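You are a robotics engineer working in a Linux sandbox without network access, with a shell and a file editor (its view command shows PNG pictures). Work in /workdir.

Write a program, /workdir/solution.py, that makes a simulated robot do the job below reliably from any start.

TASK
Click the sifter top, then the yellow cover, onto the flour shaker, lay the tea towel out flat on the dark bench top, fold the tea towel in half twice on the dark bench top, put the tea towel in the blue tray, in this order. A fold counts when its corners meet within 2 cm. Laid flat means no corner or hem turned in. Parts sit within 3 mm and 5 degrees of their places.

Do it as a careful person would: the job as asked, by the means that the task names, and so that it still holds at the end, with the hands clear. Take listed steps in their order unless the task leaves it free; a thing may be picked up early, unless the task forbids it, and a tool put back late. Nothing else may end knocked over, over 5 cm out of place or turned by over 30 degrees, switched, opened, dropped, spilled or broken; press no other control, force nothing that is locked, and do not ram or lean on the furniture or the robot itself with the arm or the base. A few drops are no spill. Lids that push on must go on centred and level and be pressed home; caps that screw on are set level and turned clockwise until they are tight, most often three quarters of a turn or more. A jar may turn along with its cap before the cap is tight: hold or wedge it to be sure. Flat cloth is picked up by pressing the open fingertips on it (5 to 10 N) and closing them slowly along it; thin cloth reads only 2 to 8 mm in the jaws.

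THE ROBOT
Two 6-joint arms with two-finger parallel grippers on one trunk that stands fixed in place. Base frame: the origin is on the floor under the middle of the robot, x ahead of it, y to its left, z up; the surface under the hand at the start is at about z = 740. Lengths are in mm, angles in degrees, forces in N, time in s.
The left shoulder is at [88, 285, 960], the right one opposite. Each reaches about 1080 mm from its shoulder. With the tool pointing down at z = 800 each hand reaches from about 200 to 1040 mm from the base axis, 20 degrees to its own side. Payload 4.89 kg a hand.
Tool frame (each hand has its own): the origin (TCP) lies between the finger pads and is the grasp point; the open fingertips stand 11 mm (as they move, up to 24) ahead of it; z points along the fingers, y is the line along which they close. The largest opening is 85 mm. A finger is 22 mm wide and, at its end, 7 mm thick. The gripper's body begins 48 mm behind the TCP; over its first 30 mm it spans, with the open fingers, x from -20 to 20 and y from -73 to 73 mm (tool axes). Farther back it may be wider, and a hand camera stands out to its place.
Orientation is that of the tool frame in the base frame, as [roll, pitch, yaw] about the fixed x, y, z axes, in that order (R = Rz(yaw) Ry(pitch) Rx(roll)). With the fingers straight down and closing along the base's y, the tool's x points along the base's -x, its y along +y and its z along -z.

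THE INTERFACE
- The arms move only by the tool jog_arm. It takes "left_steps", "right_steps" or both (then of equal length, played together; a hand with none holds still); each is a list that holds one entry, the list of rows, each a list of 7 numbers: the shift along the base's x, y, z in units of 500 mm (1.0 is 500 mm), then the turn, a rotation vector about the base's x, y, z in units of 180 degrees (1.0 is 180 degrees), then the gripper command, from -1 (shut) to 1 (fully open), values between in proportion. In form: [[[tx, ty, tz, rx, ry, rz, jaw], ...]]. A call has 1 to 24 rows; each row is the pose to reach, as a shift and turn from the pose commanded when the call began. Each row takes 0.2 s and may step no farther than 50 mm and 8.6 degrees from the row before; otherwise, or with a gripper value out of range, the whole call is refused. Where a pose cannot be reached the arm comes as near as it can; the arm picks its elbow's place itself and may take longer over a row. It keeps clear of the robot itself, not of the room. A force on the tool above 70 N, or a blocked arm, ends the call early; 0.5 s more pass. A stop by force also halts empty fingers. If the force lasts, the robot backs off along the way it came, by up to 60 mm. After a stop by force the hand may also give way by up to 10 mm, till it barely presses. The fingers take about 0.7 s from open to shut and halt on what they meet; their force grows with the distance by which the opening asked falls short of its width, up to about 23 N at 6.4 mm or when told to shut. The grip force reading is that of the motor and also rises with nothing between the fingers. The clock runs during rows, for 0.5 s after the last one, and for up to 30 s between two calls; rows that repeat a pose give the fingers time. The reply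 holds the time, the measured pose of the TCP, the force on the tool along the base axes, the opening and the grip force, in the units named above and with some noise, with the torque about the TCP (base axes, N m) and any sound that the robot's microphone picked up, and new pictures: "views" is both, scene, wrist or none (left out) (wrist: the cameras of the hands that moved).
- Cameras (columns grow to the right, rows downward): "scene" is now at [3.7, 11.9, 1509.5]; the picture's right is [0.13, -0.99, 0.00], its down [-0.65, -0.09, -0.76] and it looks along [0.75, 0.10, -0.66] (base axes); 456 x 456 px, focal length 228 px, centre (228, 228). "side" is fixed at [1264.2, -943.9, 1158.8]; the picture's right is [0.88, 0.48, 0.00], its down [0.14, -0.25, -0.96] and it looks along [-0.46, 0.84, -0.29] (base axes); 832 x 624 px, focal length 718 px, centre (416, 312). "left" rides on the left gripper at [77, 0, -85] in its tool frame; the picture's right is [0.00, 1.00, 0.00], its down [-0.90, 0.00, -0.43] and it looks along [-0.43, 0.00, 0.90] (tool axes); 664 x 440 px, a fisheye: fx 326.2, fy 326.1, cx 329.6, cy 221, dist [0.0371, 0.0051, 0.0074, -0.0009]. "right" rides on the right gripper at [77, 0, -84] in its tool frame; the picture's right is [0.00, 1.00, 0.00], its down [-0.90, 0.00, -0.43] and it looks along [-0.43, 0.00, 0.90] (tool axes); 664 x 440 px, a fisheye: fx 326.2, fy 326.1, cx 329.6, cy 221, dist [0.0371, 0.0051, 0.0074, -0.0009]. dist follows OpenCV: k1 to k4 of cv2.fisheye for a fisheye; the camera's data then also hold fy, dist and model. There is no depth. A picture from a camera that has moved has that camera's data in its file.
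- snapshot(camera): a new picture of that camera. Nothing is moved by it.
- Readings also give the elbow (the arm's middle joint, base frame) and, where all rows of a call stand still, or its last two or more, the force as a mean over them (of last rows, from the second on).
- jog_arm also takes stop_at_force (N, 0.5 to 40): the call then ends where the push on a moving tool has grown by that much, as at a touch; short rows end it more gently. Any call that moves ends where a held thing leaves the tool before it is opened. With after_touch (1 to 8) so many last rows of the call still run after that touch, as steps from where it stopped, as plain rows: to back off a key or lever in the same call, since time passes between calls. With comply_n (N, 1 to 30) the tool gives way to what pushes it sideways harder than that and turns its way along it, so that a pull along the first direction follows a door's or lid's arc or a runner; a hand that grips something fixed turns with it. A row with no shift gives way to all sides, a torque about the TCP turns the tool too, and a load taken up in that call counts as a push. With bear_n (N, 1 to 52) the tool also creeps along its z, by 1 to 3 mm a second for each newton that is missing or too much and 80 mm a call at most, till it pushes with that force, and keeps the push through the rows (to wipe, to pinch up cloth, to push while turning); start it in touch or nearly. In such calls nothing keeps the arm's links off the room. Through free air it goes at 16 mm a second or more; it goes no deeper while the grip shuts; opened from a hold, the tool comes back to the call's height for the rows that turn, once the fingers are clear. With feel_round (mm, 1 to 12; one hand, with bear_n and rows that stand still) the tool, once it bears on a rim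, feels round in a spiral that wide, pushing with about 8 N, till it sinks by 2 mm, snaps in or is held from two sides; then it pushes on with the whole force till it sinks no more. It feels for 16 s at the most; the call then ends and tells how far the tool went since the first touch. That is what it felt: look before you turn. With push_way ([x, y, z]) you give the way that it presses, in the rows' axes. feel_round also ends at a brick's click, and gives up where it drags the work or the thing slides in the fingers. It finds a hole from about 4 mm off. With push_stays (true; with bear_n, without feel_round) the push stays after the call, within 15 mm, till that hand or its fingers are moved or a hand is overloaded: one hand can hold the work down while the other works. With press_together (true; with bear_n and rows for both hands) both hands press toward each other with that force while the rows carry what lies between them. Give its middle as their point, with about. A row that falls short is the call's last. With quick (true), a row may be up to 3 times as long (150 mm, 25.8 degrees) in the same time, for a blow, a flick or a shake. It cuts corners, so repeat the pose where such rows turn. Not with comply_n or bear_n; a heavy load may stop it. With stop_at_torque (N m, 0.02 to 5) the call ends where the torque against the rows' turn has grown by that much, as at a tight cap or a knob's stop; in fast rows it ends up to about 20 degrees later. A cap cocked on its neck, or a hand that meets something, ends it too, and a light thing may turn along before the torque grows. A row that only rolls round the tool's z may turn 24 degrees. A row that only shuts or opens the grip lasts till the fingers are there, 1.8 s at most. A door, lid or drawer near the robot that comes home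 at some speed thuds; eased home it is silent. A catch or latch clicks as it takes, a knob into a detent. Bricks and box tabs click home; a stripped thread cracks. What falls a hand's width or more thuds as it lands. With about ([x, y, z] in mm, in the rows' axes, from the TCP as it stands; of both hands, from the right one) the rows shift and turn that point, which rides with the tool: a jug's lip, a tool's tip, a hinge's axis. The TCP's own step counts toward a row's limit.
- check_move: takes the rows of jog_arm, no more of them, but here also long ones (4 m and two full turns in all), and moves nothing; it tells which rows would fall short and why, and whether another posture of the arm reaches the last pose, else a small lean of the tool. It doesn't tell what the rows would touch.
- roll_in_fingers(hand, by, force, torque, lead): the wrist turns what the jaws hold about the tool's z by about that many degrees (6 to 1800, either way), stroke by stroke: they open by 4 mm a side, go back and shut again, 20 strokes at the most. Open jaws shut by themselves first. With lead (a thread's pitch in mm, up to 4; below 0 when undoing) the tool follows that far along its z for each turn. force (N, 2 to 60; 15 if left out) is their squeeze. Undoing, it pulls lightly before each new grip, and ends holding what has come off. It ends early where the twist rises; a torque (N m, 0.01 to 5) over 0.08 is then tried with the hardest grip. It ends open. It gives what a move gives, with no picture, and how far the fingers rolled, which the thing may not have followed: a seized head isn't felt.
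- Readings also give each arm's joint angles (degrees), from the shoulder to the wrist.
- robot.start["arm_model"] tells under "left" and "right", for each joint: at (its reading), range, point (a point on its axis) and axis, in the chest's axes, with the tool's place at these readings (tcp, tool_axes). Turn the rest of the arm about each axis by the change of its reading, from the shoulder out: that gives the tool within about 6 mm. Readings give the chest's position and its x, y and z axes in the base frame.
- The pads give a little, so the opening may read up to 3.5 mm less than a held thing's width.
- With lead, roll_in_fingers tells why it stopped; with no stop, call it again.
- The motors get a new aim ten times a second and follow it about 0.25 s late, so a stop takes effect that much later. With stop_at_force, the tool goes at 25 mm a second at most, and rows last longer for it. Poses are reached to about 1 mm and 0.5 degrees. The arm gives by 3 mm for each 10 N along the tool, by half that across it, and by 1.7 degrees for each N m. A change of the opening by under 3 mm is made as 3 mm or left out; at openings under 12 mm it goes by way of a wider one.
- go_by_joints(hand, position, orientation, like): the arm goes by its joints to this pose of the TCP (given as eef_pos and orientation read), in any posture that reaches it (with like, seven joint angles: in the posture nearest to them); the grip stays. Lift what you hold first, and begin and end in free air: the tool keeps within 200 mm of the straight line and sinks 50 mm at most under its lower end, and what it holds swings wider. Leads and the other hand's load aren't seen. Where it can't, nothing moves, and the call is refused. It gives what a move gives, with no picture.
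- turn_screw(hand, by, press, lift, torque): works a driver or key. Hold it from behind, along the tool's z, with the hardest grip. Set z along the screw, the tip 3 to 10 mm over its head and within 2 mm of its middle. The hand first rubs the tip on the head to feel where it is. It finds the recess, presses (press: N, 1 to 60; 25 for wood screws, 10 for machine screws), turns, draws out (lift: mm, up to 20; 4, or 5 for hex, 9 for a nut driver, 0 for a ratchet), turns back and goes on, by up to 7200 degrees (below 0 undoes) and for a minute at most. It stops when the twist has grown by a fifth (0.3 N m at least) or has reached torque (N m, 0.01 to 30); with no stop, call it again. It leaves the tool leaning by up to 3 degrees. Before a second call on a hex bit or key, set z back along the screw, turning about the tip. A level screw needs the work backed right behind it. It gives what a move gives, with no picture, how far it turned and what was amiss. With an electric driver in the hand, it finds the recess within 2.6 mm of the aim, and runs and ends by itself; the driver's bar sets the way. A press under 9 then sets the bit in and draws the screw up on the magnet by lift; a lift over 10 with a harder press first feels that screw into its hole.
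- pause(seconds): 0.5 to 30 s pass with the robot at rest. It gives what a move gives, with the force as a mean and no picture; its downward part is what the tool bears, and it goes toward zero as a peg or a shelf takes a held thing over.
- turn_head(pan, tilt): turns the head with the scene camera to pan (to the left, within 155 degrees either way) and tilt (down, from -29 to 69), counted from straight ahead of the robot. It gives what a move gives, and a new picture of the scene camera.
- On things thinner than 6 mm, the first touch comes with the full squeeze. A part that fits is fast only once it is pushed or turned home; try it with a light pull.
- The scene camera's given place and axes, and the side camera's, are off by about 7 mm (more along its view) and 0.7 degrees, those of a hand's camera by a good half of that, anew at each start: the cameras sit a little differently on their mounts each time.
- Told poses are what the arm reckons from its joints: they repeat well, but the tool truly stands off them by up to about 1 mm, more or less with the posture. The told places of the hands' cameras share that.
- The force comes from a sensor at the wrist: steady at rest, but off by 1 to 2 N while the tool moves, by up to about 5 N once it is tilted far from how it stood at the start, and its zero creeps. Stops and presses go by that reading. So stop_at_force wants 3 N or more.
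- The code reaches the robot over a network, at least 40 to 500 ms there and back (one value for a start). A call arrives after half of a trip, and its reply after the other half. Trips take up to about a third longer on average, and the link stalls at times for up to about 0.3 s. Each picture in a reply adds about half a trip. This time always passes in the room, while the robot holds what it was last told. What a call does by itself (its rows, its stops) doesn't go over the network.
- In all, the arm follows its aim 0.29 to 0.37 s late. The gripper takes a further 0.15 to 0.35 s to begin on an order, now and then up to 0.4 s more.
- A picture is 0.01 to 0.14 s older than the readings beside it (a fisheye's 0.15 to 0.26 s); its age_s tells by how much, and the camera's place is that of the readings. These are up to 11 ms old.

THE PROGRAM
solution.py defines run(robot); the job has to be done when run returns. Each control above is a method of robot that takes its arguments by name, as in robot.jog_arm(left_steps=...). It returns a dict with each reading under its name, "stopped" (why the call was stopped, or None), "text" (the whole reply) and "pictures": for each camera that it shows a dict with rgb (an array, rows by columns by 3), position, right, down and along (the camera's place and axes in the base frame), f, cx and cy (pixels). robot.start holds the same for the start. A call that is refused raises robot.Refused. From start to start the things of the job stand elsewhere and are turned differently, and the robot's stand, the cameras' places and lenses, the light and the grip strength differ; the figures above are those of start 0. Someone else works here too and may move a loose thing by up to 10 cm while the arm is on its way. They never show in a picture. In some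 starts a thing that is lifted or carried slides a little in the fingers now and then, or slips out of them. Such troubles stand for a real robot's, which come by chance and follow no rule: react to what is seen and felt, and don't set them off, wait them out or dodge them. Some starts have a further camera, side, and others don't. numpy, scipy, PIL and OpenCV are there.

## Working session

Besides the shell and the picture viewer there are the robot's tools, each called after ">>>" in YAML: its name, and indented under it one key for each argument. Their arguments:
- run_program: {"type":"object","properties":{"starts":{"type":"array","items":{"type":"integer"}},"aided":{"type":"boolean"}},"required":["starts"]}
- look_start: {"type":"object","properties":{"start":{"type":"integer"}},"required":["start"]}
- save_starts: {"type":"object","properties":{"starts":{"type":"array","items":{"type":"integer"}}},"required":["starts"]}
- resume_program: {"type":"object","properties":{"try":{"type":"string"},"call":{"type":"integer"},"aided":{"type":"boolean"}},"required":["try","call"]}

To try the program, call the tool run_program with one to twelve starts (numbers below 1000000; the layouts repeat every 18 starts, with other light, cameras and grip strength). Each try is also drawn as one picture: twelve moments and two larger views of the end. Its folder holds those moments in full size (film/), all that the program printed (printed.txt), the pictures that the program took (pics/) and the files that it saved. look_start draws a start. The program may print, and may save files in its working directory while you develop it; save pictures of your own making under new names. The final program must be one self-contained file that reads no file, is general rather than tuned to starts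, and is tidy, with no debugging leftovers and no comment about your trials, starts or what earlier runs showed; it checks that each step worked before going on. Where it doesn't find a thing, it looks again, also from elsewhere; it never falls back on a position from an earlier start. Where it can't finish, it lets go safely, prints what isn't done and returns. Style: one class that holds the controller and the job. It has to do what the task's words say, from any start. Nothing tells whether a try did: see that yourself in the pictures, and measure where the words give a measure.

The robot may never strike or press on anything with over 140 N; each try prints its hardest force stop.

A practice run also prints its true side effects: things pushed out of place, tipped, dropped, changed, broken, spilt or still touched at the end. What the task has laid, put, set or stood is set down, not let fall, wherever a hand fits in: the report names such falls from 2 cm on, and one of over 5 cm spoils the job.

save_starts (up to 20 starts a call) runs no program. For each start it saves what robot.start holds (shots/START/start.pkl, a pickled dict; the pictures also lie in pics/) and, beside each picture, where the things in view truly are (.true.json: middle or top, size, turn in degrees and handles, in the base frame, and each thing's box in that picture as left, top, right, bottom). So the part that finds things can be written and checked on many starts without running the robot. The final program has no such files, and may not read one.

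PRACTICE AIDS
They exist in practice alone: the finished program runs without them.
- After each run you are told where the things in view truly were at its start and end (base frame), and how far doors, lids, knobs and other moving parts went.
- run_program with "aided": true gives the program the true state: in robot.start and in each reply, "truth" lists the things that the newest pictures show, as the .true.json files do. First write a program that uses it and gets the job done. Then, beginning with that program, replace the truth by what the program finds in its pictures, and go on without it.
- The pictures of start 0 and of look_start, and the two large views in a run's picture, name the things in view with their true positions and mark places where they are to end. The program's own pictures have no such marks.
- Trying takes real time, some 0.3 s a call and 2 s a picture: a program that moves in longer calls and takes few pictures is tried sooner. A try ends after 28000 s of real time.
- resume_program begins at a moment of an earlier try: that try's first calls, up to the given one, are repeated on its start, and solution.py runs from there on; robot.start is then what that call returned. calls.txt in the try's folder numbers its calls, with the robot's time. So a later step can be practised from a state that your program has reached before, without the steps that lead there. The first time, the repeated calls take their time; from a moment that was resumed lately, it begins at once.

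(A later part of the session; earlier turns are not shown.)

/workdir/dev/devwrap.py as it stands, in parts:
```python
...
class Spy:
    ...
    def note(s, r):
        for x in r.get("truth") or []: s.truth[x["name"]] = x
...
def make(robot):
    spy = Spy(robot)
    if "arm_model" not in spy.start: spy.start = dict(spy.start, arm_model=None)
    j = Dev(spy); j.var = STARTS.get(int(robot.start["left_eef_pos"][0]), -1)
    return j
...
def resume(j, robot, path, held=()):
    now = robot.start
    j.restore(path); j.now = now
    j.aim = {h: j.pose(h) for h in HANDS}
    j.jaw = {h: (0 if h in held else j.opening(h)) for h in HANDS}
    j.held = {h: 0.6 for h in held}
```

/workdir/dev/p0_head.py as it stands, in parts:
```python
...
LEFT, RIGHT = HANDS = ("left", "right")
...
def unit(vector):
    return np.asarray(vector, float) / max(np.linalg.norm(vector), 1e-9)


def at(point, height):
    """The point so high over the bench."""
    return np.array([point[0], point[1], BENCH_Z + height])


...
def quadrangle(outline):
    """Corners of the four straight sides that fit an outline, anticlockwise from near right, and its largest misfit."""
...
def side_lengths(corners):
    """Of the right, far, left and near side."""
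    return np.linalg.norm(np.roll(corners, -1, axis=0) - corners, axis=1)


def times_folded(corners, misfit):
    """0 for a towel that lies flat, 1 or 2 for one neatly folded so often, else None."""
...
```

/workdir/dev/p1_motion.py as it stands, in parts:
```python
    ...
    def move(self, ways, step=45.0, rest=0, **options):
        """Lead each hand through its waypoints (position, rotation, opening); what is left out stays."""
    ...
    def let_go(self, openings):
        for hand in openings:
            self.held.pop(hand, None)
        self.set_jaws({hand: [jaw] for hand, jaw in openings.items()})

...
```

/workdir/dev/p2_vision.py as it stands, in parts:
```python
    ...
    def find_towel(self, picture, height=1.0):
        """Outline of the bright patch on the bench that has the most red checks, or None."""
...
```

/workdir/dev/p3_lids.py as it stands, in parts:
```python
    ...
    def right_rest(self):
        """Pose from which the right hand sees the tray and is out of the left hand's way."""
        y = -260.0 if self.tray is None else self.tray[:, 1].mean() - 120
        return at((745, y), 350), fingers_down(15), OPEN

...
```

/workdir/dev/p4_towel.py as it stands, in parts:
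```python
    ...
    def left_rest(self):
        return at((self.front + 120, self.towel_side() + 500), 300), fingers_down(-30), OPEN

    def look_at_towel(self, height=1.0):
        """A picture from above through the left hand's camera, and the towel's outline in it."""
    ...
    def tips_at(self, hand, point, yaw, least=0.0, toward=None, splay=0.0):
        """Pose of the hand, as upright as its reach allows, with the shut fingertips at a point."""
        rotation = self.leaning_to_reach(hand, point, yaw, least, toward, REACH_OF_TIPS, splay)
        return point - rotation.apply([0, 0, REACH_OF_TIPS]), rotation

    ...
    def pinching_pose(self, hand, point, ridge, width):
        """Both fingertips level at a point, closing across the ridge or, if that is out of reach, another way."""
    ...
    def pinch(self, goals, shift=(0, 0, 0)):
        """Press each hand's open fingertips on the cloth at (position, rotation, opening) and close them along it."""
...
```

```bash
cd /workdir/dev; cat p2_vision.py p3_lids.py
```

```text
    # ---------------------------------------------------------------- seeing

    def picture(self, hand):
        """A picture of the hand's camera, corrected for its mount, with a mask of what the fingers leave clear."""
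        picture = remounted(self.robot.snapshot(camera=hand)["pictures"][hand], self.mount_error[hand])
        clear = clear_of_fingers(picture, *self.pose(hand), self.opening(hand), hand in self.held)
        return dict(picture, hand=hand, clear=clear)

    def against_wood(self, picture, box, height=0.0, step=1.0):
        """Plan view in log ratios to the bench's own colour, as red, green, blue and where it is in view."""
        colours, seen = plan_view(picture, (600, 1100, -380, 680), step=6.0)
        colours = colours[seen]
        warmth, redness = colours[:, 0] - colours[:, 2], colours[:, 0] - colours[:, 1]
        brown = colours[(warmth > 0.02) & (warmth < 0.5) & (redness > 0.04) & (redness < 0.35)]
        if len(brown) < 50:
            raise RuntimeError("the bench is not in view")
        wood = np.median(brown[brown[:, 1] <= np.percentile(brown[:, 1], 70)], axis=0)
        colours, seen = plan_view(picture, box, height, step)
        return (*np.moveaxis(colours - wood, -1, 0), seen)

    def grain_matches(self, first, second, size=56, slack=20):
        """Pixels in two pictures that show the same patches of wood grain."""
        middle = (first["position"] + second["position"]) / 2
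        box = (600, 980, middle[1] - 300, middle[1] + 300)
        grain, usable = [], True
        for picture in (first, second):
            red, green, blue, seen = self.against_wood(picture, box)
            usable = usable & seen & (np.abs(green) < 0.45) & (np.abs(red - blue) < 0.22)
            colours = np.dstack([red, green, blue])
            grain.append(cv2.GaussianBlur(colours, (0, 0), 1.5) - cv2.GaussianBlur(colours, (0, 0), 6))
        pairs = []
        for i, j in itertools.product(*(range(slack, n - size - slack, size // 2) for n in usable.shape)):
            if not usable[i - 4:i + size + 4, j - 4:j + size + 4].all():
                continue
            fit = cv2.matchTemplate(grain[1][i - slack:i + size + slack, j - slack:j + size + slack],
                                    grain[0][i:i + size, j:j + size], cv2.TM_CCOEFF_NORMED)
            u, v = np.unravel_index(fit.argmax(), fit.shape)
            if fit[u, v] > 0.5 and 0 < min(u, v) and max(u, v) < 2 * slack:
                fine = [(a - c) / (2 * (a - 2 * b + c)) for a, b, c in (fit[u - 1:u + 2, v], fit[u, v - 1:v + 2])]
                point = at((box[0] + i + size / 2, box[2] + j + size / 2), 0)
                pairs.append((point, point + [u + fine[0] - slack, v + fine[1] - slack, 0]))
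        pairs = np.reshape(pairs, (-1, 2, 3))
        return to_pixels(first, pairs[:, 0]), to_pixels(second, pairs[:, 1])

    def calibrate(self, pictures):
        """Find how the hand cameras sit on their mounts, so that the wood grain agrees between the pictures."""
        links = [(a, b, *self.grain_matches(a, b)) for a, b in itertools.combinations(pictures, 2)]

        def misfit(errors):
            error = dict(zip(HANDS, errors.reshape(2, 6)))
            gaps = [to_plane(remounted(a, error[a["hand"]]), in_a, BENCH_Z)
                    - to_plane(remounted(b, error[b["hand"]]), in_b, BENCH_Z) for a, b, in_a, in_b in links if len(in_a)]
            return np.concatenate([gap[:, :2].ravel() for gap in gaps] + [0.05 * errors])

        errors = least_squares(misfit, np.zeros(12), loss="soft_l1").x
        errors = least_squares(misfit, errors, loss="cauchy", f_scale=0.7).x
        self.mount_error = dict(zip(HANDS, errors.reshape(2, 6)))
        return [remounted(picture, self.mount_error[picture["hand"]]) for picture in pictures]

    def find_bench(self, picture):
        """The front edge and the left end are where the brown of the wood ends."""
        box = (540, 900, 150, 900)
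        red, _, blue, seen = self.against_wood(picture, box)
        warmth = np.where(seen, np.clip(red - blue, -0.3, 0.1), np.nan)

        def steepest_rise(profile):
            rise = np.nan_to_num(np.convolve(profile, np.r_[np.ones(6), -np.ones(6)], "valid"))
            return int(rise.argmax()) + 5.5

        self.front = box[0] + steepest_rise(np.ma.masked_invalid(warmth[:140, :400]).mean(1).filled(np.nan))
        self.left_end = box[3] - 1 - steepest_rise(np.ma.masked_invalid(warmth[80:, :400:-1]).mean(0).filled(np.nan))

    def find_tray(self, picture):
        """Note the corners of the tray's rim if the whole of it is in view."""
        box = (self.front - 40, self.front + 520, picture["position"][1] - 380, picture["position"][1] + 380)
        red, _, blue, seen = self.against_wood(picture, box, TRAY_HEIGHT, 2.0)
        on_bench = np.arange(len(red))[:, None] * 2.0 > 40
        mask = cv2.morphologyEx((seen & on_bench & (blue - red > 0.45)).astype(np.uint8), cv2.MORPH_OPEN, disc(2))
        for outline in outlines(mask)[:1]:
            rectangle = cv2.minAreaRect(outline * 2.0)
            if 215 < min(rectangle[1]) < 260 and 280 < max(rectangle[1]) < 325:
                self.tray = cv2.boxPoints(rectangle).astype(float) + [box[0], box[2]]
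                return True
        return False

    def height_of(self, name):
        return SEATED_TOP[self.lids_on[-1]] if name == "shaker" and self.lids_on else PARTS[name]["height"]

    def face_of(self, name):
        """The part whose top face shows from above."""
        return self.lids_on[-1] if name == "shaker" and self.lids_on else name

    def spot_part(self, name, pictures):
        """Rough place of a part: a disc of its colour on which the pictures agree at its height."""
        step, face = 2.0, self.face_of(name)
        box = (self.front, self.front + 500, self.tray[:, 1].max(), self.left_end)
        x, y = np.meshgrid(np.arange(box[0], box[1], step), np.arange(box[2], box[3], step), indexing="ij")
        total, views, darkest = 0.0, 0, np.inf
        for picture in pictures:
            red, green, blue, seen = self.against_wood(picture, box, self.height_of(name), step)
            if face == "cover":
                alike = (green > 0.35) & (green - blue > 0.1) & (red - green < 0.1)
            else:
                alike = ((blue - red > 0.21) | (green > 0.55)) & (blue - red < 0.54) & (red - green < -0.08)
            in_view = disc_mean(seen, 20 / step) > 0.9
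            share = (disc_mean(alike, 26 / step) - 2 * (disc_mean(alike, 60 / step) - 0.42).clip(0)
                     - 10 * disc_mean(red - green > 0.25, 22 / step) - 0.15 * (y > self.left_end - 70))
            total, views = total + in_view * share, views + in_view
            darkest = np.minimum(darkest, np.where(in_view, disc_mean(green, 14 / step), np.inf))
        score = total / np.maximum(views, 1) - 0.1 * (views < len(pictures))
        score[(darkest > 0.12) == (face == "shaker")] -= 0.3
        for other, place in self.places.items():
            if other != name:
                score[np.hypot(x - place[0], y - place[1]) < 45] = 0
        best = cv2.GaussianBlur(score.astype(np.float32), (0, 0), 2).argmax()
        return at((x.flat[best], y.flat[best]), 0) if score.flat[best] > 0.6 else None

    def fit_rim(self, picture, face, near, height, slack=12.0):
        """Exact middle of a part's top face close to a place, or None if its edge does not show there."""
        angles = np.radians(np.arange(0, 360, 5))
        ring = np.c_[np.cos(angles), np.sin(angles), np.zeros_like(angles)]
        grey = np.log(picture["rgb"][..., :2].mean(-1, dtype=np.float32) + 5)
        centre = at(near, height)
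        for span, step in ((slack, 1.0), (1.2, 0.2)):
            ticks = np.arange(-span, span + step / 2, step)
            centres = centre + np.array([(dx, dy, 0) for dx in ticks for dy in ticks])
            contrast = 0
            for radius, weight in PARTS[face]["edge"]:
                pixels = to_pixels(picture, centres[:, None] + radius * ring).astype(np.float32)
                contrast = contrast + weight * cv2.remap(grey, pixels[..., 0], pixels[..., 1], cv2.INTER_CUBIC)
            best = np.tanh(contrast / (0.5 if face == "cover" else 0.2)).mean(1).argmax()
            centre, support = centres[best], (contrast[best] > 0.015).mean()
        return at(centre, 0) if support > 0.72 else None

    def find_towel(self, picture, height=1.0):
        """Outline of the bright patch on the bench that has the most red checks, or None."""
        step = 1.5
        box = (self.front + 2, self.front + 600, self.tray[:, 1].min() - 60, self.left_end - 8)
        red, green, blue, seen = self.against_wood(picture, box, height, step)
        cloth = seen & (np.maximum(red, 0.8 * blue) > 0.36) & (blue - red < 0.5)
        cloth = cv2.morphologyEx(cloth.astype(np.uint8), cv2.MORPH_CLOSE, disc(3))
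        count, patches = cv2.connectedComponents(cv2.morphologyEx(cloth, cv2.MORPH_OPEN, disc(1)))
        checks = np.bincount(patches[(red - green > 0.3) & (patches > 0)], minlength=count)
        if checks.max() < 30:
            return None
        return outlines(patches == checks.argmax())[0].astype(float) * step + [box[0], box[2]]

    # ---------------------------------------------------------------- the bench and the shaker

    def right_rest(self):
        """Pose from which the right hand sees the tray and is out of the left hand's way."""
        y = -260.0 if self.tray is None else self.tray[:, 1].mean() - 120
        return at((745, y), 350), fingers_down(15), OPEN

    def survey(self):
        """Calibrate the hand cameras and find the bench, the tray and the three parts."""
        pictures = []
        self.move({LEFT: (at((720, 430), 370), fingers_down(), OPEN),
                   RIGHT: (at((730, -40), 270), fingers_down(75), OPEN)}, rest=1)
        pictures += [self.picture(hand) for hand in HANDS]
        self.move({LEFT: (at((780, 330), 260), fingers_down(-80)), RIGHT: self.right_rest()}, rest=1)
        pictures += [self.picture(hand) for hand in HANDS]
        self.move({LEFT: (at((780, 290), 380), fingers_down())}, rest=1)
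        pictures = self.calibrate(pictures + [self.picture(LEFT)])
        self.find_bench(pictures[0])
        if not self.find_tray(pictures[3]):
            self.search_tray()
        for name in ("cover", "shaker", "sifter"):
            self.note_place(name, self.spot_part(name, pictures[0::4]))

    def search_tray(self):
        position, rotation, jaw = self.right_rest()
        for shift in ((0, 0, 0), (40, 90, 20), (-50, 60, 50), (40, -90, 20), (-50, -60, 50), (80, 0, 30)):
            goal = position + shift
            self.travel({RIGHT: (goal, self.leaning_to_reach(RIGHT, goal, 15), jaw)}, 150)
            if self.find_tray(self.picture(RIGHT)):
                return
        raise RuntimeError("the tray is not to be seen")

    def note_place(self, name, place):
        if place is None:
            self.places.pop(name, None)
        else:
            self.places[name] = place

    def search_parts(self, attempt):
        """Look over the bench afresh, from other places each time."""
        x = (740, 800, 700)[attempt % 3]
        pictures = []
        for y in (self.left_end - 250, self.left_end - (430, 400, 600)[attempt % 3]):
            self.travel({LEFT: (at((x, y), 340), self.leaning_to_reach(LEFT, at((x, y), 340), 0))}, 180)
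            pictures.append(self.picture(LEFT))
        loose = [name for name in ("cover", "shaker", "sifter") if name not in self.lids_on and name != self.carried()]
        self.places = {}
        for name in loose:
            self.note_place(name, self.spot_part(name, pictures))

    def carried(self):
        return self.in_hand if LEFT in self.held else None

    def locate(self, name, yaw=0.0):
        """Exact place of a part, seen from close above it."""
        for attempt in range(4):
            if name in self.places:
                over = at(self.places[name] + 45 * heading(yaw), self.height_of(name) / 4 + 150)
                self.travel({LEFT: (over, self.leaning_to_reach(LEFT, over, yaw))}, 155)
                picture = self.picture(LEFT)
                place = self.fit_rim(picture, self.face_of(name), self.places[name], self.height_of(name), 15.0)
                if place is not None:
                    self.places[name] = place
                    return place
            self.search_parts(attempt)
        raise RuntimeError(f"the {name} is not to be seen")

    def choose_grip(self, stations, opening, ignore):
        """Yaw and lean of the left hand that suit all the TCP stations: in reach and clear of the other parts."""
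        best, least = None, np.inf
        for lean in (0, 8, -8, 16, -16, 22, -22, 28, -28):
            for yaw in range(-120, 121, 15):
                rotation = fingers_down(yaw, lean)
                gap = min(self.clearance(station, rotation, opening, ignore) for station in stations)
                cost = abs(lean) + 0.03 * abs(yaw) + 3 * max(0, 18 - gap)
                if cost < least and all(self.reaches(LEFT, station + lift * UP, rotation)
                                        for station in stations for lift in (0, 70)):
                    best, least = (yaw, lean), cost
        if best is None:
            raise RuntimeError("no grip is in reach")
        return best

    def take_part(self, name, tip_height, goal):
        """Grip a part in a way that suits its goal too; gives the TCP's offset from its foot, and the hand's yaw."""
        width = 2 * PARTS["sifter" if name == "shaker" else name]["radius"]
        wide = width + 18
        for _ in range(4):
            place = self.locate(name)
            yaw, lean = self.choose_grip([foot + (tip_height + tip_reach(width)) * UP for foot in (place, goal)],
                                         wide, (name,))
            rotation = fingers_down(yaw, lean)
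            offset = (tip_height + 11 * np.sin(np.radians(abs(lean)))) * UP - rotation.apply([0, 0, tip_reach(width)])
            self.travel({LEFT: (place + offset + 75 * UP, rotation, wide)}, 155)
            place = self.fit_rim(self.picture(LEFT), self.face_of(name), place, self.height_of(name), 6.0)
            if place is None:
                continue
            self.places[name] = place
            if not self.move({LEFT: [(place + offset + 45 * UP,), (place + offset,)]}, step=15, rest=1, stop_at_force=8):
                continue
            self.set_jaws({LEFT: [0]})
            if abs(self.opening(LEFT) - width + 1.5) < 3.5:
                self.held[LEFT], self.in_hand = width - 8, name
                del self.places[name]
                return self.pose(LEFT)[0] - place, yaw
            self.let_go({LEFT: wide})
        raise RuntimeError(f"the {name} could not be gripped")

    def set_down(self, foot, offset):
        """Lower the part in the left hand until the bench bears it, and leave it there."""
        self.move({LEFT: (foot + offset - 12 * UP,)}, step=6, stop_at_force=4)
        self.places[self.in_hand] = foot
        self.let_go({LEFT: 78})
        self.move({LEFT: (self.aim[LEFT][0] + 50 * UP,)})

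    def press(self, force, **options):
        self.move({LEFT: (None,)}, rest=2, bear_n=force, push_way=[0, 0, -1], **options)

    def seat_lid(self, name, offset, yaw):
        """Push the lid in the hand onto the shaker; True if it has snapped on or sits deep enough to let go."""
        rotation, seat, snaps = self.aim[LEFT][1], SEATED_TOP[name] - PARTS[name]["height"], self.snaps
        for _ in range(3):
            self.move({LEFT: (at(self.aim[LEFT][0], max(self.aim[LEFT][0][2] - BENCH_Z, 155)),)})
            foot = self.locate("shaker", yaw) + offset
            self.move({LEFT: (foot + (self.height_of("shaker") + 25) * UP, rotation)}, step=30, rest=1)
            if self.move({LEFT: (foot + (seat - 6) * UP,)}, step=5, stop_at_force=5):
                continue
            self.press(17)
            if self.snaps == snaps and self.pose(LEFT)[0][2] > foot[2] + seat + 3:
                self.press(17, feel_round=6)
            return self.snaps > snaps or self.pose(LEFT)[0][2] < foot[2] + seat + 3
        return False

    def press_home(self, name, force):
        """Press on the middle of the lid with shut fingertips."""
        rotation = self.aim[LEFT][1]
        top = at(self.places["shaker"], SEATED_TOP[name] + 3) - rotation.apply([0, 0, REACH_OF_TIPS])
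        self.move({LEFT: (top + 30 * UP,)})
        self.set_jaws({LEFT: [0]})
        self.move({LEFT: (top - 10 * UP,)}, step=5, stop_at_force=5)
        self.press(force)
        self.move({LEFT: (top + 35 * UP, rotation)})

    def click_on(self, name):
        """Carry a lid to the shaker and press it on until it is heard to snap."""
        if "shaker" not in self.places:
            self.locate("shaker")
        offset, yaw = self.take_part(name, 3.0, self.places["shaker"] + (SEATED_TOP[name] - PARTS[name]["height"]) * UP)
        source, rotation, snaps = self.pose(LEFT)[0] - offset, self.aim[LEFT][1], self.snaps
        if not self.seat_lid(name, offset, yaw):
            self.travel({LEFT: (source + offset + 20 * UP, rotation)}, 155)
            self.set_down(source, offset)
            raise RuntimeError(f"the {name} did not go onto the shaker")
        self.let_go({LEFT: 78})
        for force in (30, 45):
            self.press_home(name, force)
            if self.snaps > snaps:
                self.lids_on.append(name)
                return
        raise RuntimeError(f"the {name} did not snap on")

    def shift_shaker(self, goal):
        """Move the capped shaker just clear of the bench, round the left of the towel, without turning it."""
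        offset, _ = self.take_part("shaker", 76.0, goal)
        start = self.pose(LEFT)[0] - offset
        bend = at(min(start, goal, key=lambda foot: foot[1]), 0) + [0, min(120, abs(goal[1] - start[1])), 0]
        self.move({LEFT: [(foot + offset + 6 * UP,) for foot in (start, bend, goal)]}, step=30, rest=1)
        self.set_down(goal, offset)

    def clear_bench(self):
        """Stand the shaker aside if it is where the towel needs room."""
        place = self.locate("shaker")
        if place[0] < 830 or place[1] < self.towel_side() + 570:
            if self.shaker_home is None:
                self.shaker_home = place
            self.shift_shaker(at((self.front + 350, self.left_end - 125), 0))
```

```bash
cd /workdir/dev; cat p4_towel.py
```

```text
    # ---------------------------------------------------------------- handling cloth

    def towel_side(self):
        """Where the right side of the spread towel is to lie: clear of the tray and within both arms' reach."""
        return max(self.tray[:, 1].max() + 28, -70.0)

    def left_rest(self):
        return at((self.front + 120, self.towel_side() + 500), 300), fingers_down(-30), OPEN

    def look_at_towel(self, height=1.0):
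        """A picture from above through the left hand's camera, and the towel's outline in it."""
        self.move({RIGHT: self.right_rest()})
        for dx, dy in ((0, 0), (60, 150), (-40, -120), (100, 0)):
            goal = at((self.front + 190 + dx, self.towel_side() + 250 + dy), 400)
            self.travel({LEFT: (goal, self.leaning_to_reach(LEFT, goal, 0), OPEN)}, 130)
            picture = self.picture(LEFT)
            outline = self.find_towel(picture, height)
            if outline is not None:
                return picture, outline
        raise RuntimeError("the towel is not to be seen")

    def tips(self, hand):
        return self.aim[hand][0] + self.aim[hand][1].apply([0, 0, REACH_OF_TIPS])

    def tips_at(self, hand, point, yaw, least=0.0, toward=None, splay=0.0):
        """Pose of the hand, as upright as its reach allows, with the shut fingertips at a point."""
        rotation = self.leaning_to_reach(hand, point, yaw, least, toward, REACH_OF_TIPS, splay)
        return point - rotation.apply([0, 0, REACH_OF_TIPS]), rotation

    def touch_down(self, goals, force):
        """Bring the fingertips to poses just over the cloth and let them bear on it."""
        self.travel({hand: (position + 35 * UP, *rest) for hand, (position, *rest) in goals.items()}, 110, rest=0)
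        self.move({hand: (goal[0],) for hand, goal in goals.items()}, step=25, rest=1)
        self.move({hand: (None,) for hand in goals}, rest=3, bear_n=force)

    def pinching_pose(self, hand, point, ridge, width):
        """Both fingertips level at a point, closing across the ridge or, if that is out of reach, another way."""
        middle = -60 if hand == LEFT else 60
        for turn, lean in itertools.product((0, 20, -20, 90, 45, -45), (0, 6, -6, 12, -12, 18, -18, 25, -25, 32, -32, 38, -38)):
            rotation = fingers_down(middle + (bearing(ridge) + turn - middle + 90) % 180 - 90, lean)
            position = point + 11 * abs(np.sin(np.radians(lean))) * UP - rotation.apply([0, 0, tip_reach(width)])
            if all(self.reaches(hand, position + lift * UP, rotation) for lift in (0, 95)):
                return position, rotation, width
        raise RuntimeError(f"the towel is out of the {hand} hand's reach")

    def pinch(self, goals, shift=(0, 0, 0)):
        """Press each hand's open fingertips on the cloth at (position, rotation, opening) and close them along it."""
        self.touch_down(goals, 7)
        # A hair's shift in each row keeps the fingers closing steadily instead of halting at every step.
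        self.play({hand: [(self.aim[hand][0] + share * np.array(shift) + [0.2 * (i % 2), 0, 0], rotation, width * (1 - share))
                          for i, share in enumerate(np.minimum(np.arange(1, 9) / 6, 1), 1)]
                   for hand, (_, rotation, width) in goals.items()}, bear_n=7)
        self.move({hand: [(self.aim[hand][0] + lift * UP,) for lift in (0.5, 1, 2, 4, 10, 20)] for hand in goals})
        self.note("pinch", *[(self.opening(h) * 10, self.now[h + "_grasp_force"]) for h in goals])
        self.held.update({hand: 0.6 for hand in goals if self.opening(hand) > 0.9})
        if not all(hand in self.held for hand in goals):
            raise RuntimeError("the pinch caught no cloth")

    def pinch_at(self, spots, ridge, width):
        self.pinch({hand: self.pinching_pose(hand, at(spot, 8), ridge, width) for hand, spot in spots.items()})

    def pinch_tip(self, hand, outline, outward):
        """Pinch the end of the cloth that sticks out: a pointed one across, a flat corner along a hem."""
        tip, *edges = tip_of(outline, outward)
        if edges[0] @ edges[1] > 0.45:
            return self.pinch_at({hand: tip + 30 * unit(sum(edges))}, sum(edges), 32.0)
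        along, other = sorted(edges, key=lambda edge: edge @ outward[:2])
        inward = unit(other - (other @ along) * along)
        self.pinch_at({hand: spot_on_cloth(outline, tip, along, inward)}, along, 40.0)

    def lead(self, sides, path, step=30.0, rest=0):
        """Lead the fingertips, closing along x, through (x, height, least lean), each hand at its own y."""
        close = 0 < np.ptp(list(sides.values())) < 200
        self.move({hand: [self.tips_at(hand, at((x, y), height), 90 if close else -90 * SIDE[hand], lean, 0, -SIDE[hand] * SPLAY * close)
                          for x, height, lean in path] for hand, y in sides.items()}, step=step, rest=rest)

    def hang(self, sides, x, length, lean=0):
        """Lift the cloth clear of the bench and let it come to rest hanging at x."""
        self.move({hand: (at(self.aim[hand][0], max(self.aim[hand][0][2] - BENCH_Z, 100)),) for hand in sides})
        self.lead(sides, [((x + self.aim[RIGHT][0][0]) / 2, length + 35, lean), (x, length + 35, lean)], rest=4)
        self.shot("hang")

    def lay_down(self, sides, length, end, drag, lean=40):
        """Lay the held cloth down toward the robot, so that its free end trails flat behind the fingertips."""
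        self.hang(sides, end + length + drag, length, 15)
        self.lead(sides, [(end + length + drag - 10, length + 5, 20), (end + 40, 40, lean), (end, 12, lean)], step=22)
        self.shot("down")

    def lay_away(self, sides, length, end, floor=0.0, lean=0):
        """Draw the held cloth in over the bench's edge, which turns out its hanging corners, and lay it down."""
        self.hang(sides, self.front - 30, length)
        self.lead(sides, [(self.front - 30, length - 80, 0), (self.front + 0.45 * length, 0.3 * length + 20 + 4 * floor, 0),
                          (end - 30, 40 + floor, 0.7 * lean), (end, 12 + floor, lean)], step=25)
        self.shot("away")

    def release(self, hands, back=30.0):
        """Open the jaws, draw them off the cloth and rise."""
        self.let_go({hand: 30 for hand in hands})
        self.move({hand: [(self.aim[hand][0] + [-back, 0, height],) for height in (15, 100)] for hand in hands})

    # ---------------------------------------------------------------- spreading the towel

    def trail(self):
        """Let the towel hang from the left hand and draw it out in a line; gives its outline and direction."""
        side = self.towel_side()
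        top, end = at((self.front + 230, side + 10), 550), at((self.front + 45, self.left_end - 165), 36)
        rise = at(0.5 * (self.aim[LEFT][0] + top), 480)
        hanging = self.leaning_to_reach(LEFT, top, -70, least=30)
        self.move({LEFT: [(at(self.aim[LEFT][0], 200),), (rise, hanging), (top,)]}, rest=3)
        self.move({LEFT: [(at(0.25 * top + 0.75 * end, 120), fingers_down(-75)), (end,)]}, step=35)
        view = at((self.front + 150, side + 130), 290)
        self.move({RIGHT: (view, self.leaning_to_reach(RIGHT, view, 10))}, rest=1)
        outline = self.find_towel(self.picture(RIGHT), 5.0)
        if outline is None:
            raise RuntimeError("the trailed towel is not to be seen")
        return outline, unit((top - end)[:2])

    def shake_out(self, outline):
        """The lowest point of a hanging towel is a corner. Held by two such, it drapes with a long hem on top."""
        middle, shoulder = outline.mean(0), self.model[LEFT]["point"][0][:2]
        outward = unit(max(outline, key=lambda point: np.linalg.norm(point - middle) + 0.3 * point[1]
                           - 3 * max(0, np.linalg.norm(point - shoulder) - 880)) - middle)
        for least in (440, 425, 0):
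            self.pinch_tip(LEFT, outline, outward)
            outline, outward = self.trail()
            length = np.linalg.norm(tip_of(outline, outward)[0] - self.aim[LEFT][0][:2])
            self.note("trail", length)
            if length > least:
                break
            self.move({RIGHT: self.right_rest()})
            self.release([LEFT], 0)
        self.pinch_tip(RIGHT, outline, outward)
        span = max(np.linalg.norm((self.aim[LEFT][0] - self.aim[RIGHT][0])[:2]), 260)
        side = self.towel_side() + 30
        self.lay_down({RIGHT: side, LEFT: side + span}, 280, self.front + 40, 70, lean=15)
        self.release(HANDS, 0)

    def lay_by_hem(self, outline, right, left, inward):
        """Take the towel by the ends of a long hem and lay it out afresh, the same face up."""
        along = unit(left - right)
        spots = {RIGHT: spot_on_cloth(outline, right, along, inward), LEFT: spot_on_cloth(outline, left, -along, inward)}
        self.pinch_at(spots, along, 44.0)
        span = np.linalg.norm(spots[LEFT] - spots[RIGHT]) + np.clip(TOWEL_LONG - 3 - np.linalg.norm(left - right), -5, 8)
        middle = self.towel_side() + TOWEL_LONG / 2
        sides = {RIGHT: middle - span / 2, LEFT: middle + span / 2}
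        if inward[0] > 0:
            self.lay_down(sides, 285, self.front + 5, 90, lean=25)
            self.release(HANDS, 20)
        else:
            self.lay_away(sides, 285, self.front + 375, lean=28)
            self.release(HANDS, -15)
            self.draw_flat(-1)

    def draw_flat(self, way):
        """Slide the towel by its far (+1) or near (-1) corners to its place; that draws the other hem out flat."""
        _, outline = self.look_at_towel()
        corners, _ = quadrangle(outline)
        right, left = corners[[1, 2] if way > 0 else [0, 3]]
        self.note("laid", np.linalg.norm(left - right))
        if abs(np.linalg.norm(left - right) - TOWEL_LONG) > 25:
            return
        edge = self.front + 20 + (TOWEL_SHORT if way > 0 else 0)
        goals, shifts = {}, {}
        for hand, corner, sign in ((RIGHT, right, 1), (LEFT, left, -1)):
            start = spot_on_cloth(outline, corner, np.array([0, sign]), np.array([-way, 0]), 22)
            shifts[hand] = np.array([edge - corner[0], -2 * sign, 0])
            farthest = at(start, 8) + shifts[hand] * (way > 0)
            rotation = self.tips_at(hand, farthest, 90 * sign)[1]
            goals[hand] = (at(start, 8) - rotation.apply([0, 0, REACH_OF_TIPS]), rotation, 0)
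        self.touch_down(goals, 6)
        self.move({hand: (self.aim[hand][0] + shifts[hand],) for hand in HANDS}, step=12)
        self.move({hand: (self.aim[hand][0] + 60 * UP,) for hand in HANDS})

    # ---------------------------------------------------------------- folding the towel

    def fold_once(self, corners):
        """Lift the towel by both ends of its long middle line and lay it down doubled."""
        right, left = corners[:2].mean(0), corners[2:].mean(0)
        along, span = unit(left - right), np.linalg.norm(left - right) - 36
        self.pinch_at({RIGHT: right + 18 * along, LEFT: left - 18 * along}, along, 44.0)
        middle = self.towel_side() + TOWEL_LONG / 2
        self.lay_down({RIGHT: middle - span / 2, LEFT: middle + span / 2}, 140, self.front + 90, 70)
        self.release(HANDS)

    def fold_again(self, corners):
        """Lift the strip by both ends of its short middle line, swing it round and lay it down doubled."""
        near, far = corners[[0, 3]].mean(0), corners[1:3].mean(0)
        middle, yaw, span = (near + far) / 2, bearing(far - near), np.linalg.norm(far - near) - 24
        goals = {}
        for hand, side in SIDE.items():
            rotation = fingers_down(yaw, -side * SPLAY)
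            goals[hand] = (at(middle, 12) + side * span / 2 * heading(yaw) - rotation.apply([0, 0, tip_reach(48)]), rotation, 48)
        self.pinch(goals)
        span = np.linalg.norm((self.tips(LEFT) - self.tips(RIGHT))[:2])
        stages = [(110, yaw)] + [(235, turn) for turn in np.linspace(yaw, 90, 9)]
        self.move({hand: [self.tips_at(hand, at(middle, height) + side * span / 2 * heading(turn), turn, splay=-side * SPLAY)
                          for height, turn in stages] for hand, side in SIDE.items()}, step=25)
        self.lay_away({hand: self.towel_side() + 120 + side * span / 2 for hand, side in SIDE.items()}, 205, self.front + 240)
        self.release(HANDS, -25)

    def turn_fold_to_edge(self, corners):
        """Swivel the folded towel under light fingertips until its fold stands out over the bench's edge."""
        middle, long = corners.mean(0), (corners[1:3].sum(0) - corners[[0, 3]].sum(0)) / 2
        start, end = at(middle, 4 + tip_reach(80)), at((self.front - 38 + np.linalg.norm(long) / 2, middle[1]), 4 + tip_reach(80))
        self.travel({RIGHT: (start + 30 * UP, fingers_down(bearing(long) + 90), 80)}, 110, rest=0)
        self.move({RIGHT: [(start,)] + [(start, fingers_down(yaw)) for yaw in np.linspace(bearing(long) + 90, -90, 5)] + [(end,)]}, step=10)
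        self.move({RIGHT: (end + 80 * UP,)})

    def put_in_tray(self, corners):
        """Take the folded towel by the faces of its fold and draw it in over the tray's rim."""
        self.move({LEFT: self.left_rest()})
        if not self.find_tray(self.picture(RIGHT)):
            self.search_tray()
        self.turn_fold_to_edge(corners)
        self.move({RIGHT: (self.aim[RIGHT][0] + [40, 0, 130], fingers_down(0))}, rest=1)
        corners, misfit = quadrangle(self.find_towel(self.picture(RIGHT), 8.0))
        self.note("tray", corners, side_lengths(corners), misfit)
        y = corners[[0, 3], 1].mean()
        position, rotation = self.tips_at(RIGHT, at((self.front - 4, y), 5), 90, 72, 0)
        self.move({RIGHT: [(position - rotation.apply([0, 0, 70]) + 70 * UP, rotation, 66),
                           (position - rotation.apply([0, 0, 55]),), (position,)]}, step=35, rest=1)
        self.shot("open")
        self.picture(RIGHT)
        self.set_jaws({RIGHT: [0]})
        self.note("pinch", (self.opening(RIGHT) * 10, self.now["right_grasp_force"]))
        self.held[RIGHT] = 0.6
        self.lead({RIGHT: y}, [(self.front + 15, 50, 60), (self.front + 80, 150, 30), (self.front + 130, 250, 0)], step=22)
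        x, y = self.tray.mean(0)
        self.lead({RIGHT: y}, [(self.front + 50, 260, 0)], step=25)
        self.lay_away({RIGHT: y}, 190, x + 85, floor=6.0)
        self.release([RIGHT], -28)
        self.move({RIGHT: self.right_rest()}, rest=1)
        corners, misfit = quadrangle(self.find_towel(self.picture(RIGHT), 10.0))
        self.note("tray", corners, side_lengths(corners), misfit)

    def hands_off(self):
        """Lay down on the bench whatever cloth is still held, and take the hands away."""
        if self.held:
            lowest = self.towel_side() + 70
            shift = max(0, lowest - min(self.aim[hand][0][1] for hand in self.held))
            self.lead({hand: self.aim[hand][0][1] + shift for hand in self.held}, [(self.front + 150, 25, 0)])
        self.let_go({hand: 40 for hand in HANDS})
        self.move({hand: (at(self.aim[hand][0], max(150, self.aim[hand][0][2] - BENCH_Z)),) for hand in HANDS})

    def do_towel(self):
        """Look at the towel, and take the step that its shape calls for, until it lies folded in the tray."""
        folds, lays, way = None, 0, 0
        for _ in range(30):
            try:
                picture, outline = self.look_at_towel(1.0 + 2.5 * (folds or 0))
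                corners, misfit = quadrangle(outline)
                shape = times_folded(corners, misfit)
                self.note("look", str(shape), side_lengths(corners), misfit)
                folds = shape if shape == 0 or folds is not None and shape in (folds, folds + 1) else None
                hems = long_hems(picture, outline)
                if folds == 0:
                    self.checkpoint("flat")
                    self.fold_once(corners)
                elif folds == 1:
                    self.checkpoint("f1")
                    self.fold_again(corners)
                elif folds == 2:
                    self.checkpoint("f2")
                    return self.put_in_tray(corners)
                elif hems and lays < 5:
                    flaw, *hem = min(hems, key=lambda hem: hem[0] + 3 * way * np.sign(hem[3][0]))
                    lays, way = lays + 1, np.sign(hem[2][0])
                    self.note("hem", flaw, way)
                    self.lay_by_hem(outline, *hem)
                else:
                    lays, way = 0, 0
                    self.shake_out(outline)
            except RuntimeError as trouble:
                self.note(str(trouble))
                self.hands_off()
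```

```bash
cd /workdir/dev; cat devwrap.py r2.py r4.py r5.py; cat view.sh; cat nn.py; cat pv.py; cat sh.py
```

```text
import pickle, time, traceback, sys
np.set_printoptions(precision=1, suppress=True, linewidth=200)
T0 = time.time()
STARTS = {552:0,527:1,537:2,553:3,331:4,575:5,529:6,523:7,307:8,522:9,633:10,534:11,639:12,618:13,334:14,492:15,461:16,623:17}
class Spy:
    def __init__(s, robot):
        s.robot = robot; s.start = robot.start; s.Refused = robot.Refused; s.n = 0; s.truth = {}; s.t = robot.start.get("t", 0)
        s.note(robot.start); s.log = open("log.txt", "w"); s.notes = open("notes.txt", "w")
    def note(s, r):
        for x in r.get("truth") or []: s.truth[x["name"]] = x
    def __getattr__(s, name):
        f = getattr(s.robot, name)
        def call(**kw):
            r = f(**kw); s.n += 1; s.note(r); s.t = r.get("t", s.t)
            fr = [x.name for x in traceback.extract_stack()[:-1] if x.filename.endswith("solution.py") and x.name not in ("run", "play", "move", "call", "work")]
            if name != "snapshot":
                extra = [l for l in r["text"].split("\n") if not l.startswith(("left_", "right_", "t:", "chest", "head", "left joints", "right joints", "stops so", "hardest"))]
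                print(s.n, "t=%.1f" % s.t, ">".join(fr[-3:]), {k: v for k, v in kw.items() if "steps" not in k}, *[f"| {h[0]} {r[h+'_eef_pos']} F{r[h+'_wrist_force']} w{r[h+'_gripper_width']} g{r[h+'_grasp_force']}" for h in HANDS if h + "_steps" in kw], extra or "", file=s.log, flush=True)
            else: print(s.n, "snapshot", kw, ">".join(fr[-3:]), file=s.log, flush=True)
            return r
        return call
class Dev(Job):
    def picture(s, hand):
        p = super().picture(hand)
        who = [x.name for x in traceback.extract_stack()[:-1]][-1]
        tag = "%03d_%s_%s" % (s.robot.n, hand[0], who)
        pickle.dump(dict(pic=p, truth=dict(s.robot.truth), state=s.state(), pose=s.pose(hand)), open(tag + ".pkl", "wb"))
        s.last_tag = tag
        return p
    def state(s): return {k: v for k, v in s.__dict__.items() if k not in ("robot", "now")}
    def checkpoint(s, name):
        print("CHECKPOINT", name, "call", s.robot.n, "t=%.0f" % s.robot.t, "real %.0f" % (time.time() - T0), file=s.robot.notes, flush=True)
        pickle.dump((s.state(), s.now, {k: v for k, v in s.robot.start.items() if k != "pictures"}), open("cp_%s.pkl" % name, "wb"))
    def restore(s, path):
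        st, now, start = pickle.load(open(path, "rb")); s.__dict__.update(st); s.now = now; s.robot.start = start
def make(robot):
    spy = Spy(robot)
    if "arm_model" not in spy.start: spy.start = dict(spy.start, arm_model=None)
    j = Dev(spy); j.var = STARTS.get(int(robot.start["left_eef_pos"][0]), -1)
    return j
LIMIT = [1e9]
def _note(s, tag, *vals):
    t = s.robot.truth.get("tea towel")
    txt = ""
    if t and tag in ("look", "tray", "laid", "bared", "trail"):
        c = np.array(t["own_corners"])
        txt = "| open %.2f top %d" % (t["lies_open"], t["top_z"] - 740)
        if t["lies_open"] > 0.66: txt += " sides %s" % np.linalg.norm(c - np.roll(c, -1, 0), axis=1).astype(int)
        elif tag in ("look", "tray"): txt += " gaps %s" % sorted(int(np.linalg.norm(a - b)) for a, b in itertools.combinations(c, 2))
    if tag in ("look", "tray"): vals = [v for v in vals if np.ndim(v) < 2]
    print("%s #%d t%.0f" % (tag, s.robot.n, s.robot.t), *[str(np.round(v).astype(int).tolist()).replace(" ", "") if not isinstance(v, str) else v for v in vals], txt, file=s.robot.notes, flush=True)
    if tag == "look" and s.robot.t > LIMIT[0] and vals[0] == "None": raise TimeoutError("limit")
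Dev.note = _note
def _shot(s, tag, cam="side"):
    if cam not in s.cams: return
    r = s.robot.snapshot(camera=cam)
    cv2.imwrite("s%03d_%s.jpg" % (s.robot.n, tag), r["pictures"][cam]["rgb"][:, :, ::-1])
Dev.shot = _shot
Dev.cams = ("side",)
def resume(j, robot, path, held=()):
    now = robot.start
    j.restore(path); j.now = now
    j.aim = {h: j.pose(h) for h in HANDS}
    j.jaw = {h: (0 if h in held else j.opening(h)) for h in HANDS}
    j.held = {h: 0.6 for h in held}
def run(robot):
    j = make(robot)
    LIMIT[0] = 400
    try:
        j.survey()
        for n in ("sifter", "cover"):
            for _ in range(3):
                try: j.click_on(n); break
                except RuntimeError as e: j.note(str(e))
        j.clear_bench()
        j.checkpoint("lids")
        j.do_towel()
        j.checkpoint("end")
    except TimeoutError: pass
    except Exception:
        print(traceback.format_exc()[-400:], file=j.robot.notes, flush=True)
def look(j, h=3.5):
    picture, outline = j.look_at_towel(h); corners, misfit = quadrangle(outline)
    j.note("look", str(times_folded(corners, misfit)), side_lengths(corners), misfit); return corners
def run(robot):
    j = make(robot)
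    try:
        resume(j, robot, "/workdir/runs/017_start0/cp_f1.pkl")
        j.fold_again(look(j))
        j.put_in_tray(look(j, 6))
    except Exception:
        print(traceback.format_exc()[-400:], file=j.robot.notes, flush=True)
def look(j, h=3.5):
    picture, outline = j.look_at_towel(h); corners, misfit = quadrangle(outline)
    j.note("look", str(times_folded(corners, misfit)), side_lengths(corners), misfit); return corners
def run(robot):
    j = make(robot)
    try:
        resume(j, robot, "/workdir/runs/017_start0/cp_f1.pkl")
        j.put_in_tray(look(j, 6))
    except Exception:
        print(traceback.format_exc()[-400:], file=j.robot.notes, flush=True)
#!/bin/bash
# view.sh 'shots glob' box 'pkl glob'...
cd /workdir/dev; python3 sh.py 5 ${CROP:-100,680,60,540} 0.68 "$1"; box=$2; shift; shift; python3 pv.py ${COLS:-2} ${RES:-0.8} $box "$@"; python3 - <<'P'
import cv2,numpy as np
a=cv2.imread('/workdir/tmp/a.png'); b=cv2.imread('/workdir/tmp/b.png'); w=max(a.shape[1],b.shape[1])
cv2.imwrite('/workdir/tmp/a.png',np.vstack([np.pad(x,((0,0),(0,w-x.shape[1]),(0,0))) for x in (b,a)]))
P
import sys,glob,re
run=sys.argv[1]
for d in sorted(glob.glob(f'/workdir/runs/{run}_*'),key=lambda d:int(d.split('start')[1])):
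    out=[]
    for l in open(d+'/notes.txt').read().splitlines():
        if l.startswith('CHECKPOINT'):
            w=l.split()
            if w[1]=='end': out.append('END '+w[4]+' r'+w[6])
            continue
        m=re.match(r'(.*?) #(\d+) t(\d+) ?(.*)',l)
        if not m: out.append(l.strip()[:90]); continue
        tag,n,t,rest=m.groups(); op=re.search(r'open ([\d.]+)',rest); val=rest.split('|')[0].strip()
        if tag=='pinch': continue
        if tag=='trail': out.append(f'T#{n}:{val}')
        elif tag=='laid': out.append(f'laid#{n}:{val}')
        elif tag=='hem': out.append('hem'+val.replace(' ',','))
        elif tag in('look','tray'):
            full=op and (float(op.group(1))>0.9 or not val.startswith('None') or (out and out[-1].startswith(('L0','L1'))))
            k='L'+val.split()[0].replace('None','') if tag=='look' else 'TRAY'
            out.append(f'{k}#{n}'+(f'({op.group(1)[1:] if op.group(1)<"1" else "1"}' if op else '(')+(' '+' '.join(val.split()[1 if tag=='look' else 0:])+re.sub(r'.*top (\d+)',r' h\1',rest).replace(', ',',').replace('sides ','').replace('gaps ','g') if full else '')+')')
        else: out.append('!'+tag[:46]+'#'+n)
    print(d.split('start')[1]+':',' '.join(out))
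import sys,glob,pickle,cv2,numpy as np
sys.path.insert(0,'/workdir/dev')
from geo import ortho
def tile(f,box,res=1.0,z=742,mark=True):
    d=pickle.load(open(f,'rb')); p=d['pic']
    im=ortho(p,*box,z,res)[:,:,::-1].copy()
    t=d['truth'].get('tea towel')
    if t and mark:
        for k,c in enumerate(t["own_corners"]): cv2.circle(im,(int((box[3]-c[1])/res),int((box[1]-c[0])/res)),2,(0,200,0) if k%2==0 else (255,0,0),-1)
    cv2.putText(im,f.split('/')[-2][4:]+' '+f.split('/')[-1][:-4],(3,14),0,0.45,(0,255,255),1)
    return im
def sheet(ims,cols,out='/workdir/tmp/a.png'):
    while len(ims)%cols: ims.append(ims[0]*0)
    cv2.imwrite(out,np.vstack([np.hstack(ims[i:i+cols]) for i in range(0,len(ims),cols)]))
if __name__=='__main__':
    cols=int(sys.argv[1]); res=float(sys.argv[2]); box=[int(x) for x in sys.argv[3].split(',')]
    fs=[f for a in sys.argv[4:] for f in sorted(glob.glob('/workdir/runs/'+a+'.pkl'))]
    sheet([tile(f,box,res) for f in fs],cols)
import sys,glob,cv2,numpy as np
cols=int(sys.argv[1]); x0,x1,y0,y1=[int(v) for v in sys.argv[2].split(',')]; sc=float(sys.argv[3])
fs=[f for a in sys.argv[4:] for f in sorted(glob.glob('/workdir/runs/'+a+'*.jpg'))]
ims=[]
for f in fs:
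    im=cv2.resize(cv2.imread(f)[y0:y1,x0:x1],None,fx=sc,fy=sc,interpolation=cv2.INTER_AREA); cv2.putText(im,f.split('/')[-2][4:]+' '+f.split('/')[-1][:-4],(3,14),0,0.45,(0,255,255),1); ims.append(im)
while len(ims)%cols: ims.append(ims[0]*0)
cv2.imwrite('/workdir/tmp/b.png',np.vstack([np.hstack(ims[i:i+cols]) for i in range(0,len(ims),cols)]))
```

```bash
cd /workdir/dev; cat ../runs/019_start0/notes.txt; cat > r5.py <<'E'
def look(j, h=3.5):
    picture, outline = j.look_at_towel(h); corners, misfit = quadrangle(outline)
    j.note("look", str(times_folded(corners, misfit)), side_lengths(corners), misfit); return corners
def lead1(j, y, path, yaw=0, step=25, rest=0):
    j.move({RIGHT: [j.tips_at(RIGHT, at((x, y), h), yaw, lean, 0) for x, h, lean in path]}, step=step, rest=rest)
def run(robot):
    j = make(robot)
    try:
        resume(j, robot, "/workdir/runs/017_start0/cp_f1.pkl")
        corners = look(j, 6)
        j.move({LEFT: j.left_rest()})
        far, near = corners[1:3].mean(0), corners[[0, 3]].mean(0)
        along = unit(far - near)
        spot = far - 11 * along
        j.pinch({RIGHT: j.pinching_pose(RIGHT, at(spot, 14), along, 64.0)})
        j.shot("pinched"); j.picture(RIGHT)
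        lead1(j, spot[1], [(spot[0] - 30, 100, 0), (spot[0] - 100, 260, 0)], rest=3)
        j.shot("hang")
        x, y = j.tray.mean(0)
        lead1(j, y, [(j.front - 30, 260, 0)], rest=3)
        j.shot("hang")
        L = 215; floor = 6; end = x + 100
        lead1(j, y, [(j.front - 30, L - 80, 0), (j.front + 0.45 * L, 0.3 * L + 20 + 4 * floor, 0), (end - 30, 40 + floor, 0), (end, 12 + floor, 0)])
        j.shot("away")
        j.let_go({RIGHT: 60})
        j.move({RIGHT: (j.aim[RIGHT][0] + [0, 0, 100],)})
        j.move({RIGHT: j.right_rest()}, rest=1)
        corners, misfit = quadrangle(j.find_towel(j.picture(RIGHT), 10.0))
        j.note("tray", corners, side_lengths(corners), misfit)
    except Exception:
        print(traceback.format_exc()[-400:], file=j.robot.notes, flush=True)
E
./mk.sh p0_head.py p1_motion.py p2_vision.py p3_lids.py p4_towel.py devwrap.py r5.py
```

```text
look #3 t282 1 [155,439,157,432] 7 | open 0.51 top 10 gaps [7, 8, 426, 433, 434, 441]
pinch #8 t296 [44,22] [32,23] 
look #20 t322 2 [220,156,219,159] 3 | open 0.26 top 16 gaps [5, 7, 7, 7, 9, 11]
pinch #27 t336 [37,23] 
tray #38 t356 [214,149,229,180] 23 | open 0.27 top 25 gaps [3, 5, 5, 35, 36, 37]
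ok
```

>>> resume_program:
  try: "019_start0"
  call: 161
  aided: true

```text
start 0: the program ran to its end; ended at 359 s after 21 calls; force stops 0; side effects: none; picture: runs/022_start0/film.png
truly, at the start (base frame, mm): flour shaker middle [653.0, 537.0, 784.0], turned -114.0 degrees; sifter top middle [682.0, 343.0, 751.0], turned 150.0 degrees; shaker cover middle [765.0, 599.0, 747.0], turned 11.0 degrees; tea towel middle [860.0, 106.0, 760.0], its own corners [[804.0, 229.0, 741.0], [800.0, 120.0, 741.0], [970.0, 1.0, 741.0], [823.0, 46.0, 773.0]], 20% lying open; dark bench top top [885.0, 100.0, 740.0], turned -90.0 degrees; linen tray top [780.0, -245.0, 744.0], turned -90.0 degrees; blue tray middle [780.0, -245.0, 755.0], turned -90.0 degrees
truly, at the end (base frame, mm): flour shaker middle [926.0, 571.0, 784.0], turned -115.0 degrees; sifter top middle [926.0, 571.0, 831.0], turned 147.0 degrees; shaker cover middle [926.0, 571.0, 841.0], turned 12.0 degrees; tea towel middle [787.0, -243.0, 755.0], its own corners [[672.0, -248.0, 747.0], [696.0, -162.0, 745.0], [700.0, -148.0, 745.0], [718.0, -142.0, 746.0]], 22% lying open; dark bench top top [885.0, 100.0, 740.0], turned -90.0 degrees; linen tray top [780.0, -245.0, 744.0], turned -90.0 degrees; blue tray middle [780.0, -245.0, 755.0], turned -90.0 degrees
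```

```bash
cd /workdir/dev; cat ../runs/022_start0/notes.txt; ls ../runs/022_start0; ./view.sh '022_start0/s0' 560,980,-420,-60 '022_start0/*_r_run'
```

```text
look #3 t325 2 [219,155,220,159] 4 | open 0.26 top 16 gaps [5, 7, 7, 7, 9, 11]
pinch #9 t340 [60,15] 
tray #21 t359 [188,104,226,191] 23 | open 0.22 top 50 gaps [14, 19, 29, 89, 103, 115]
003_l_look_at_towel.pkl
011_r_run.pkl
021_r_run.pkl
calls.txt
film
film.png
log.txt
notes.txt
pics
printed.txt
s010_pinched.jpg
s013_hang.jpg
s015_hang.jpg
s017_away.jpg
solution.py
```

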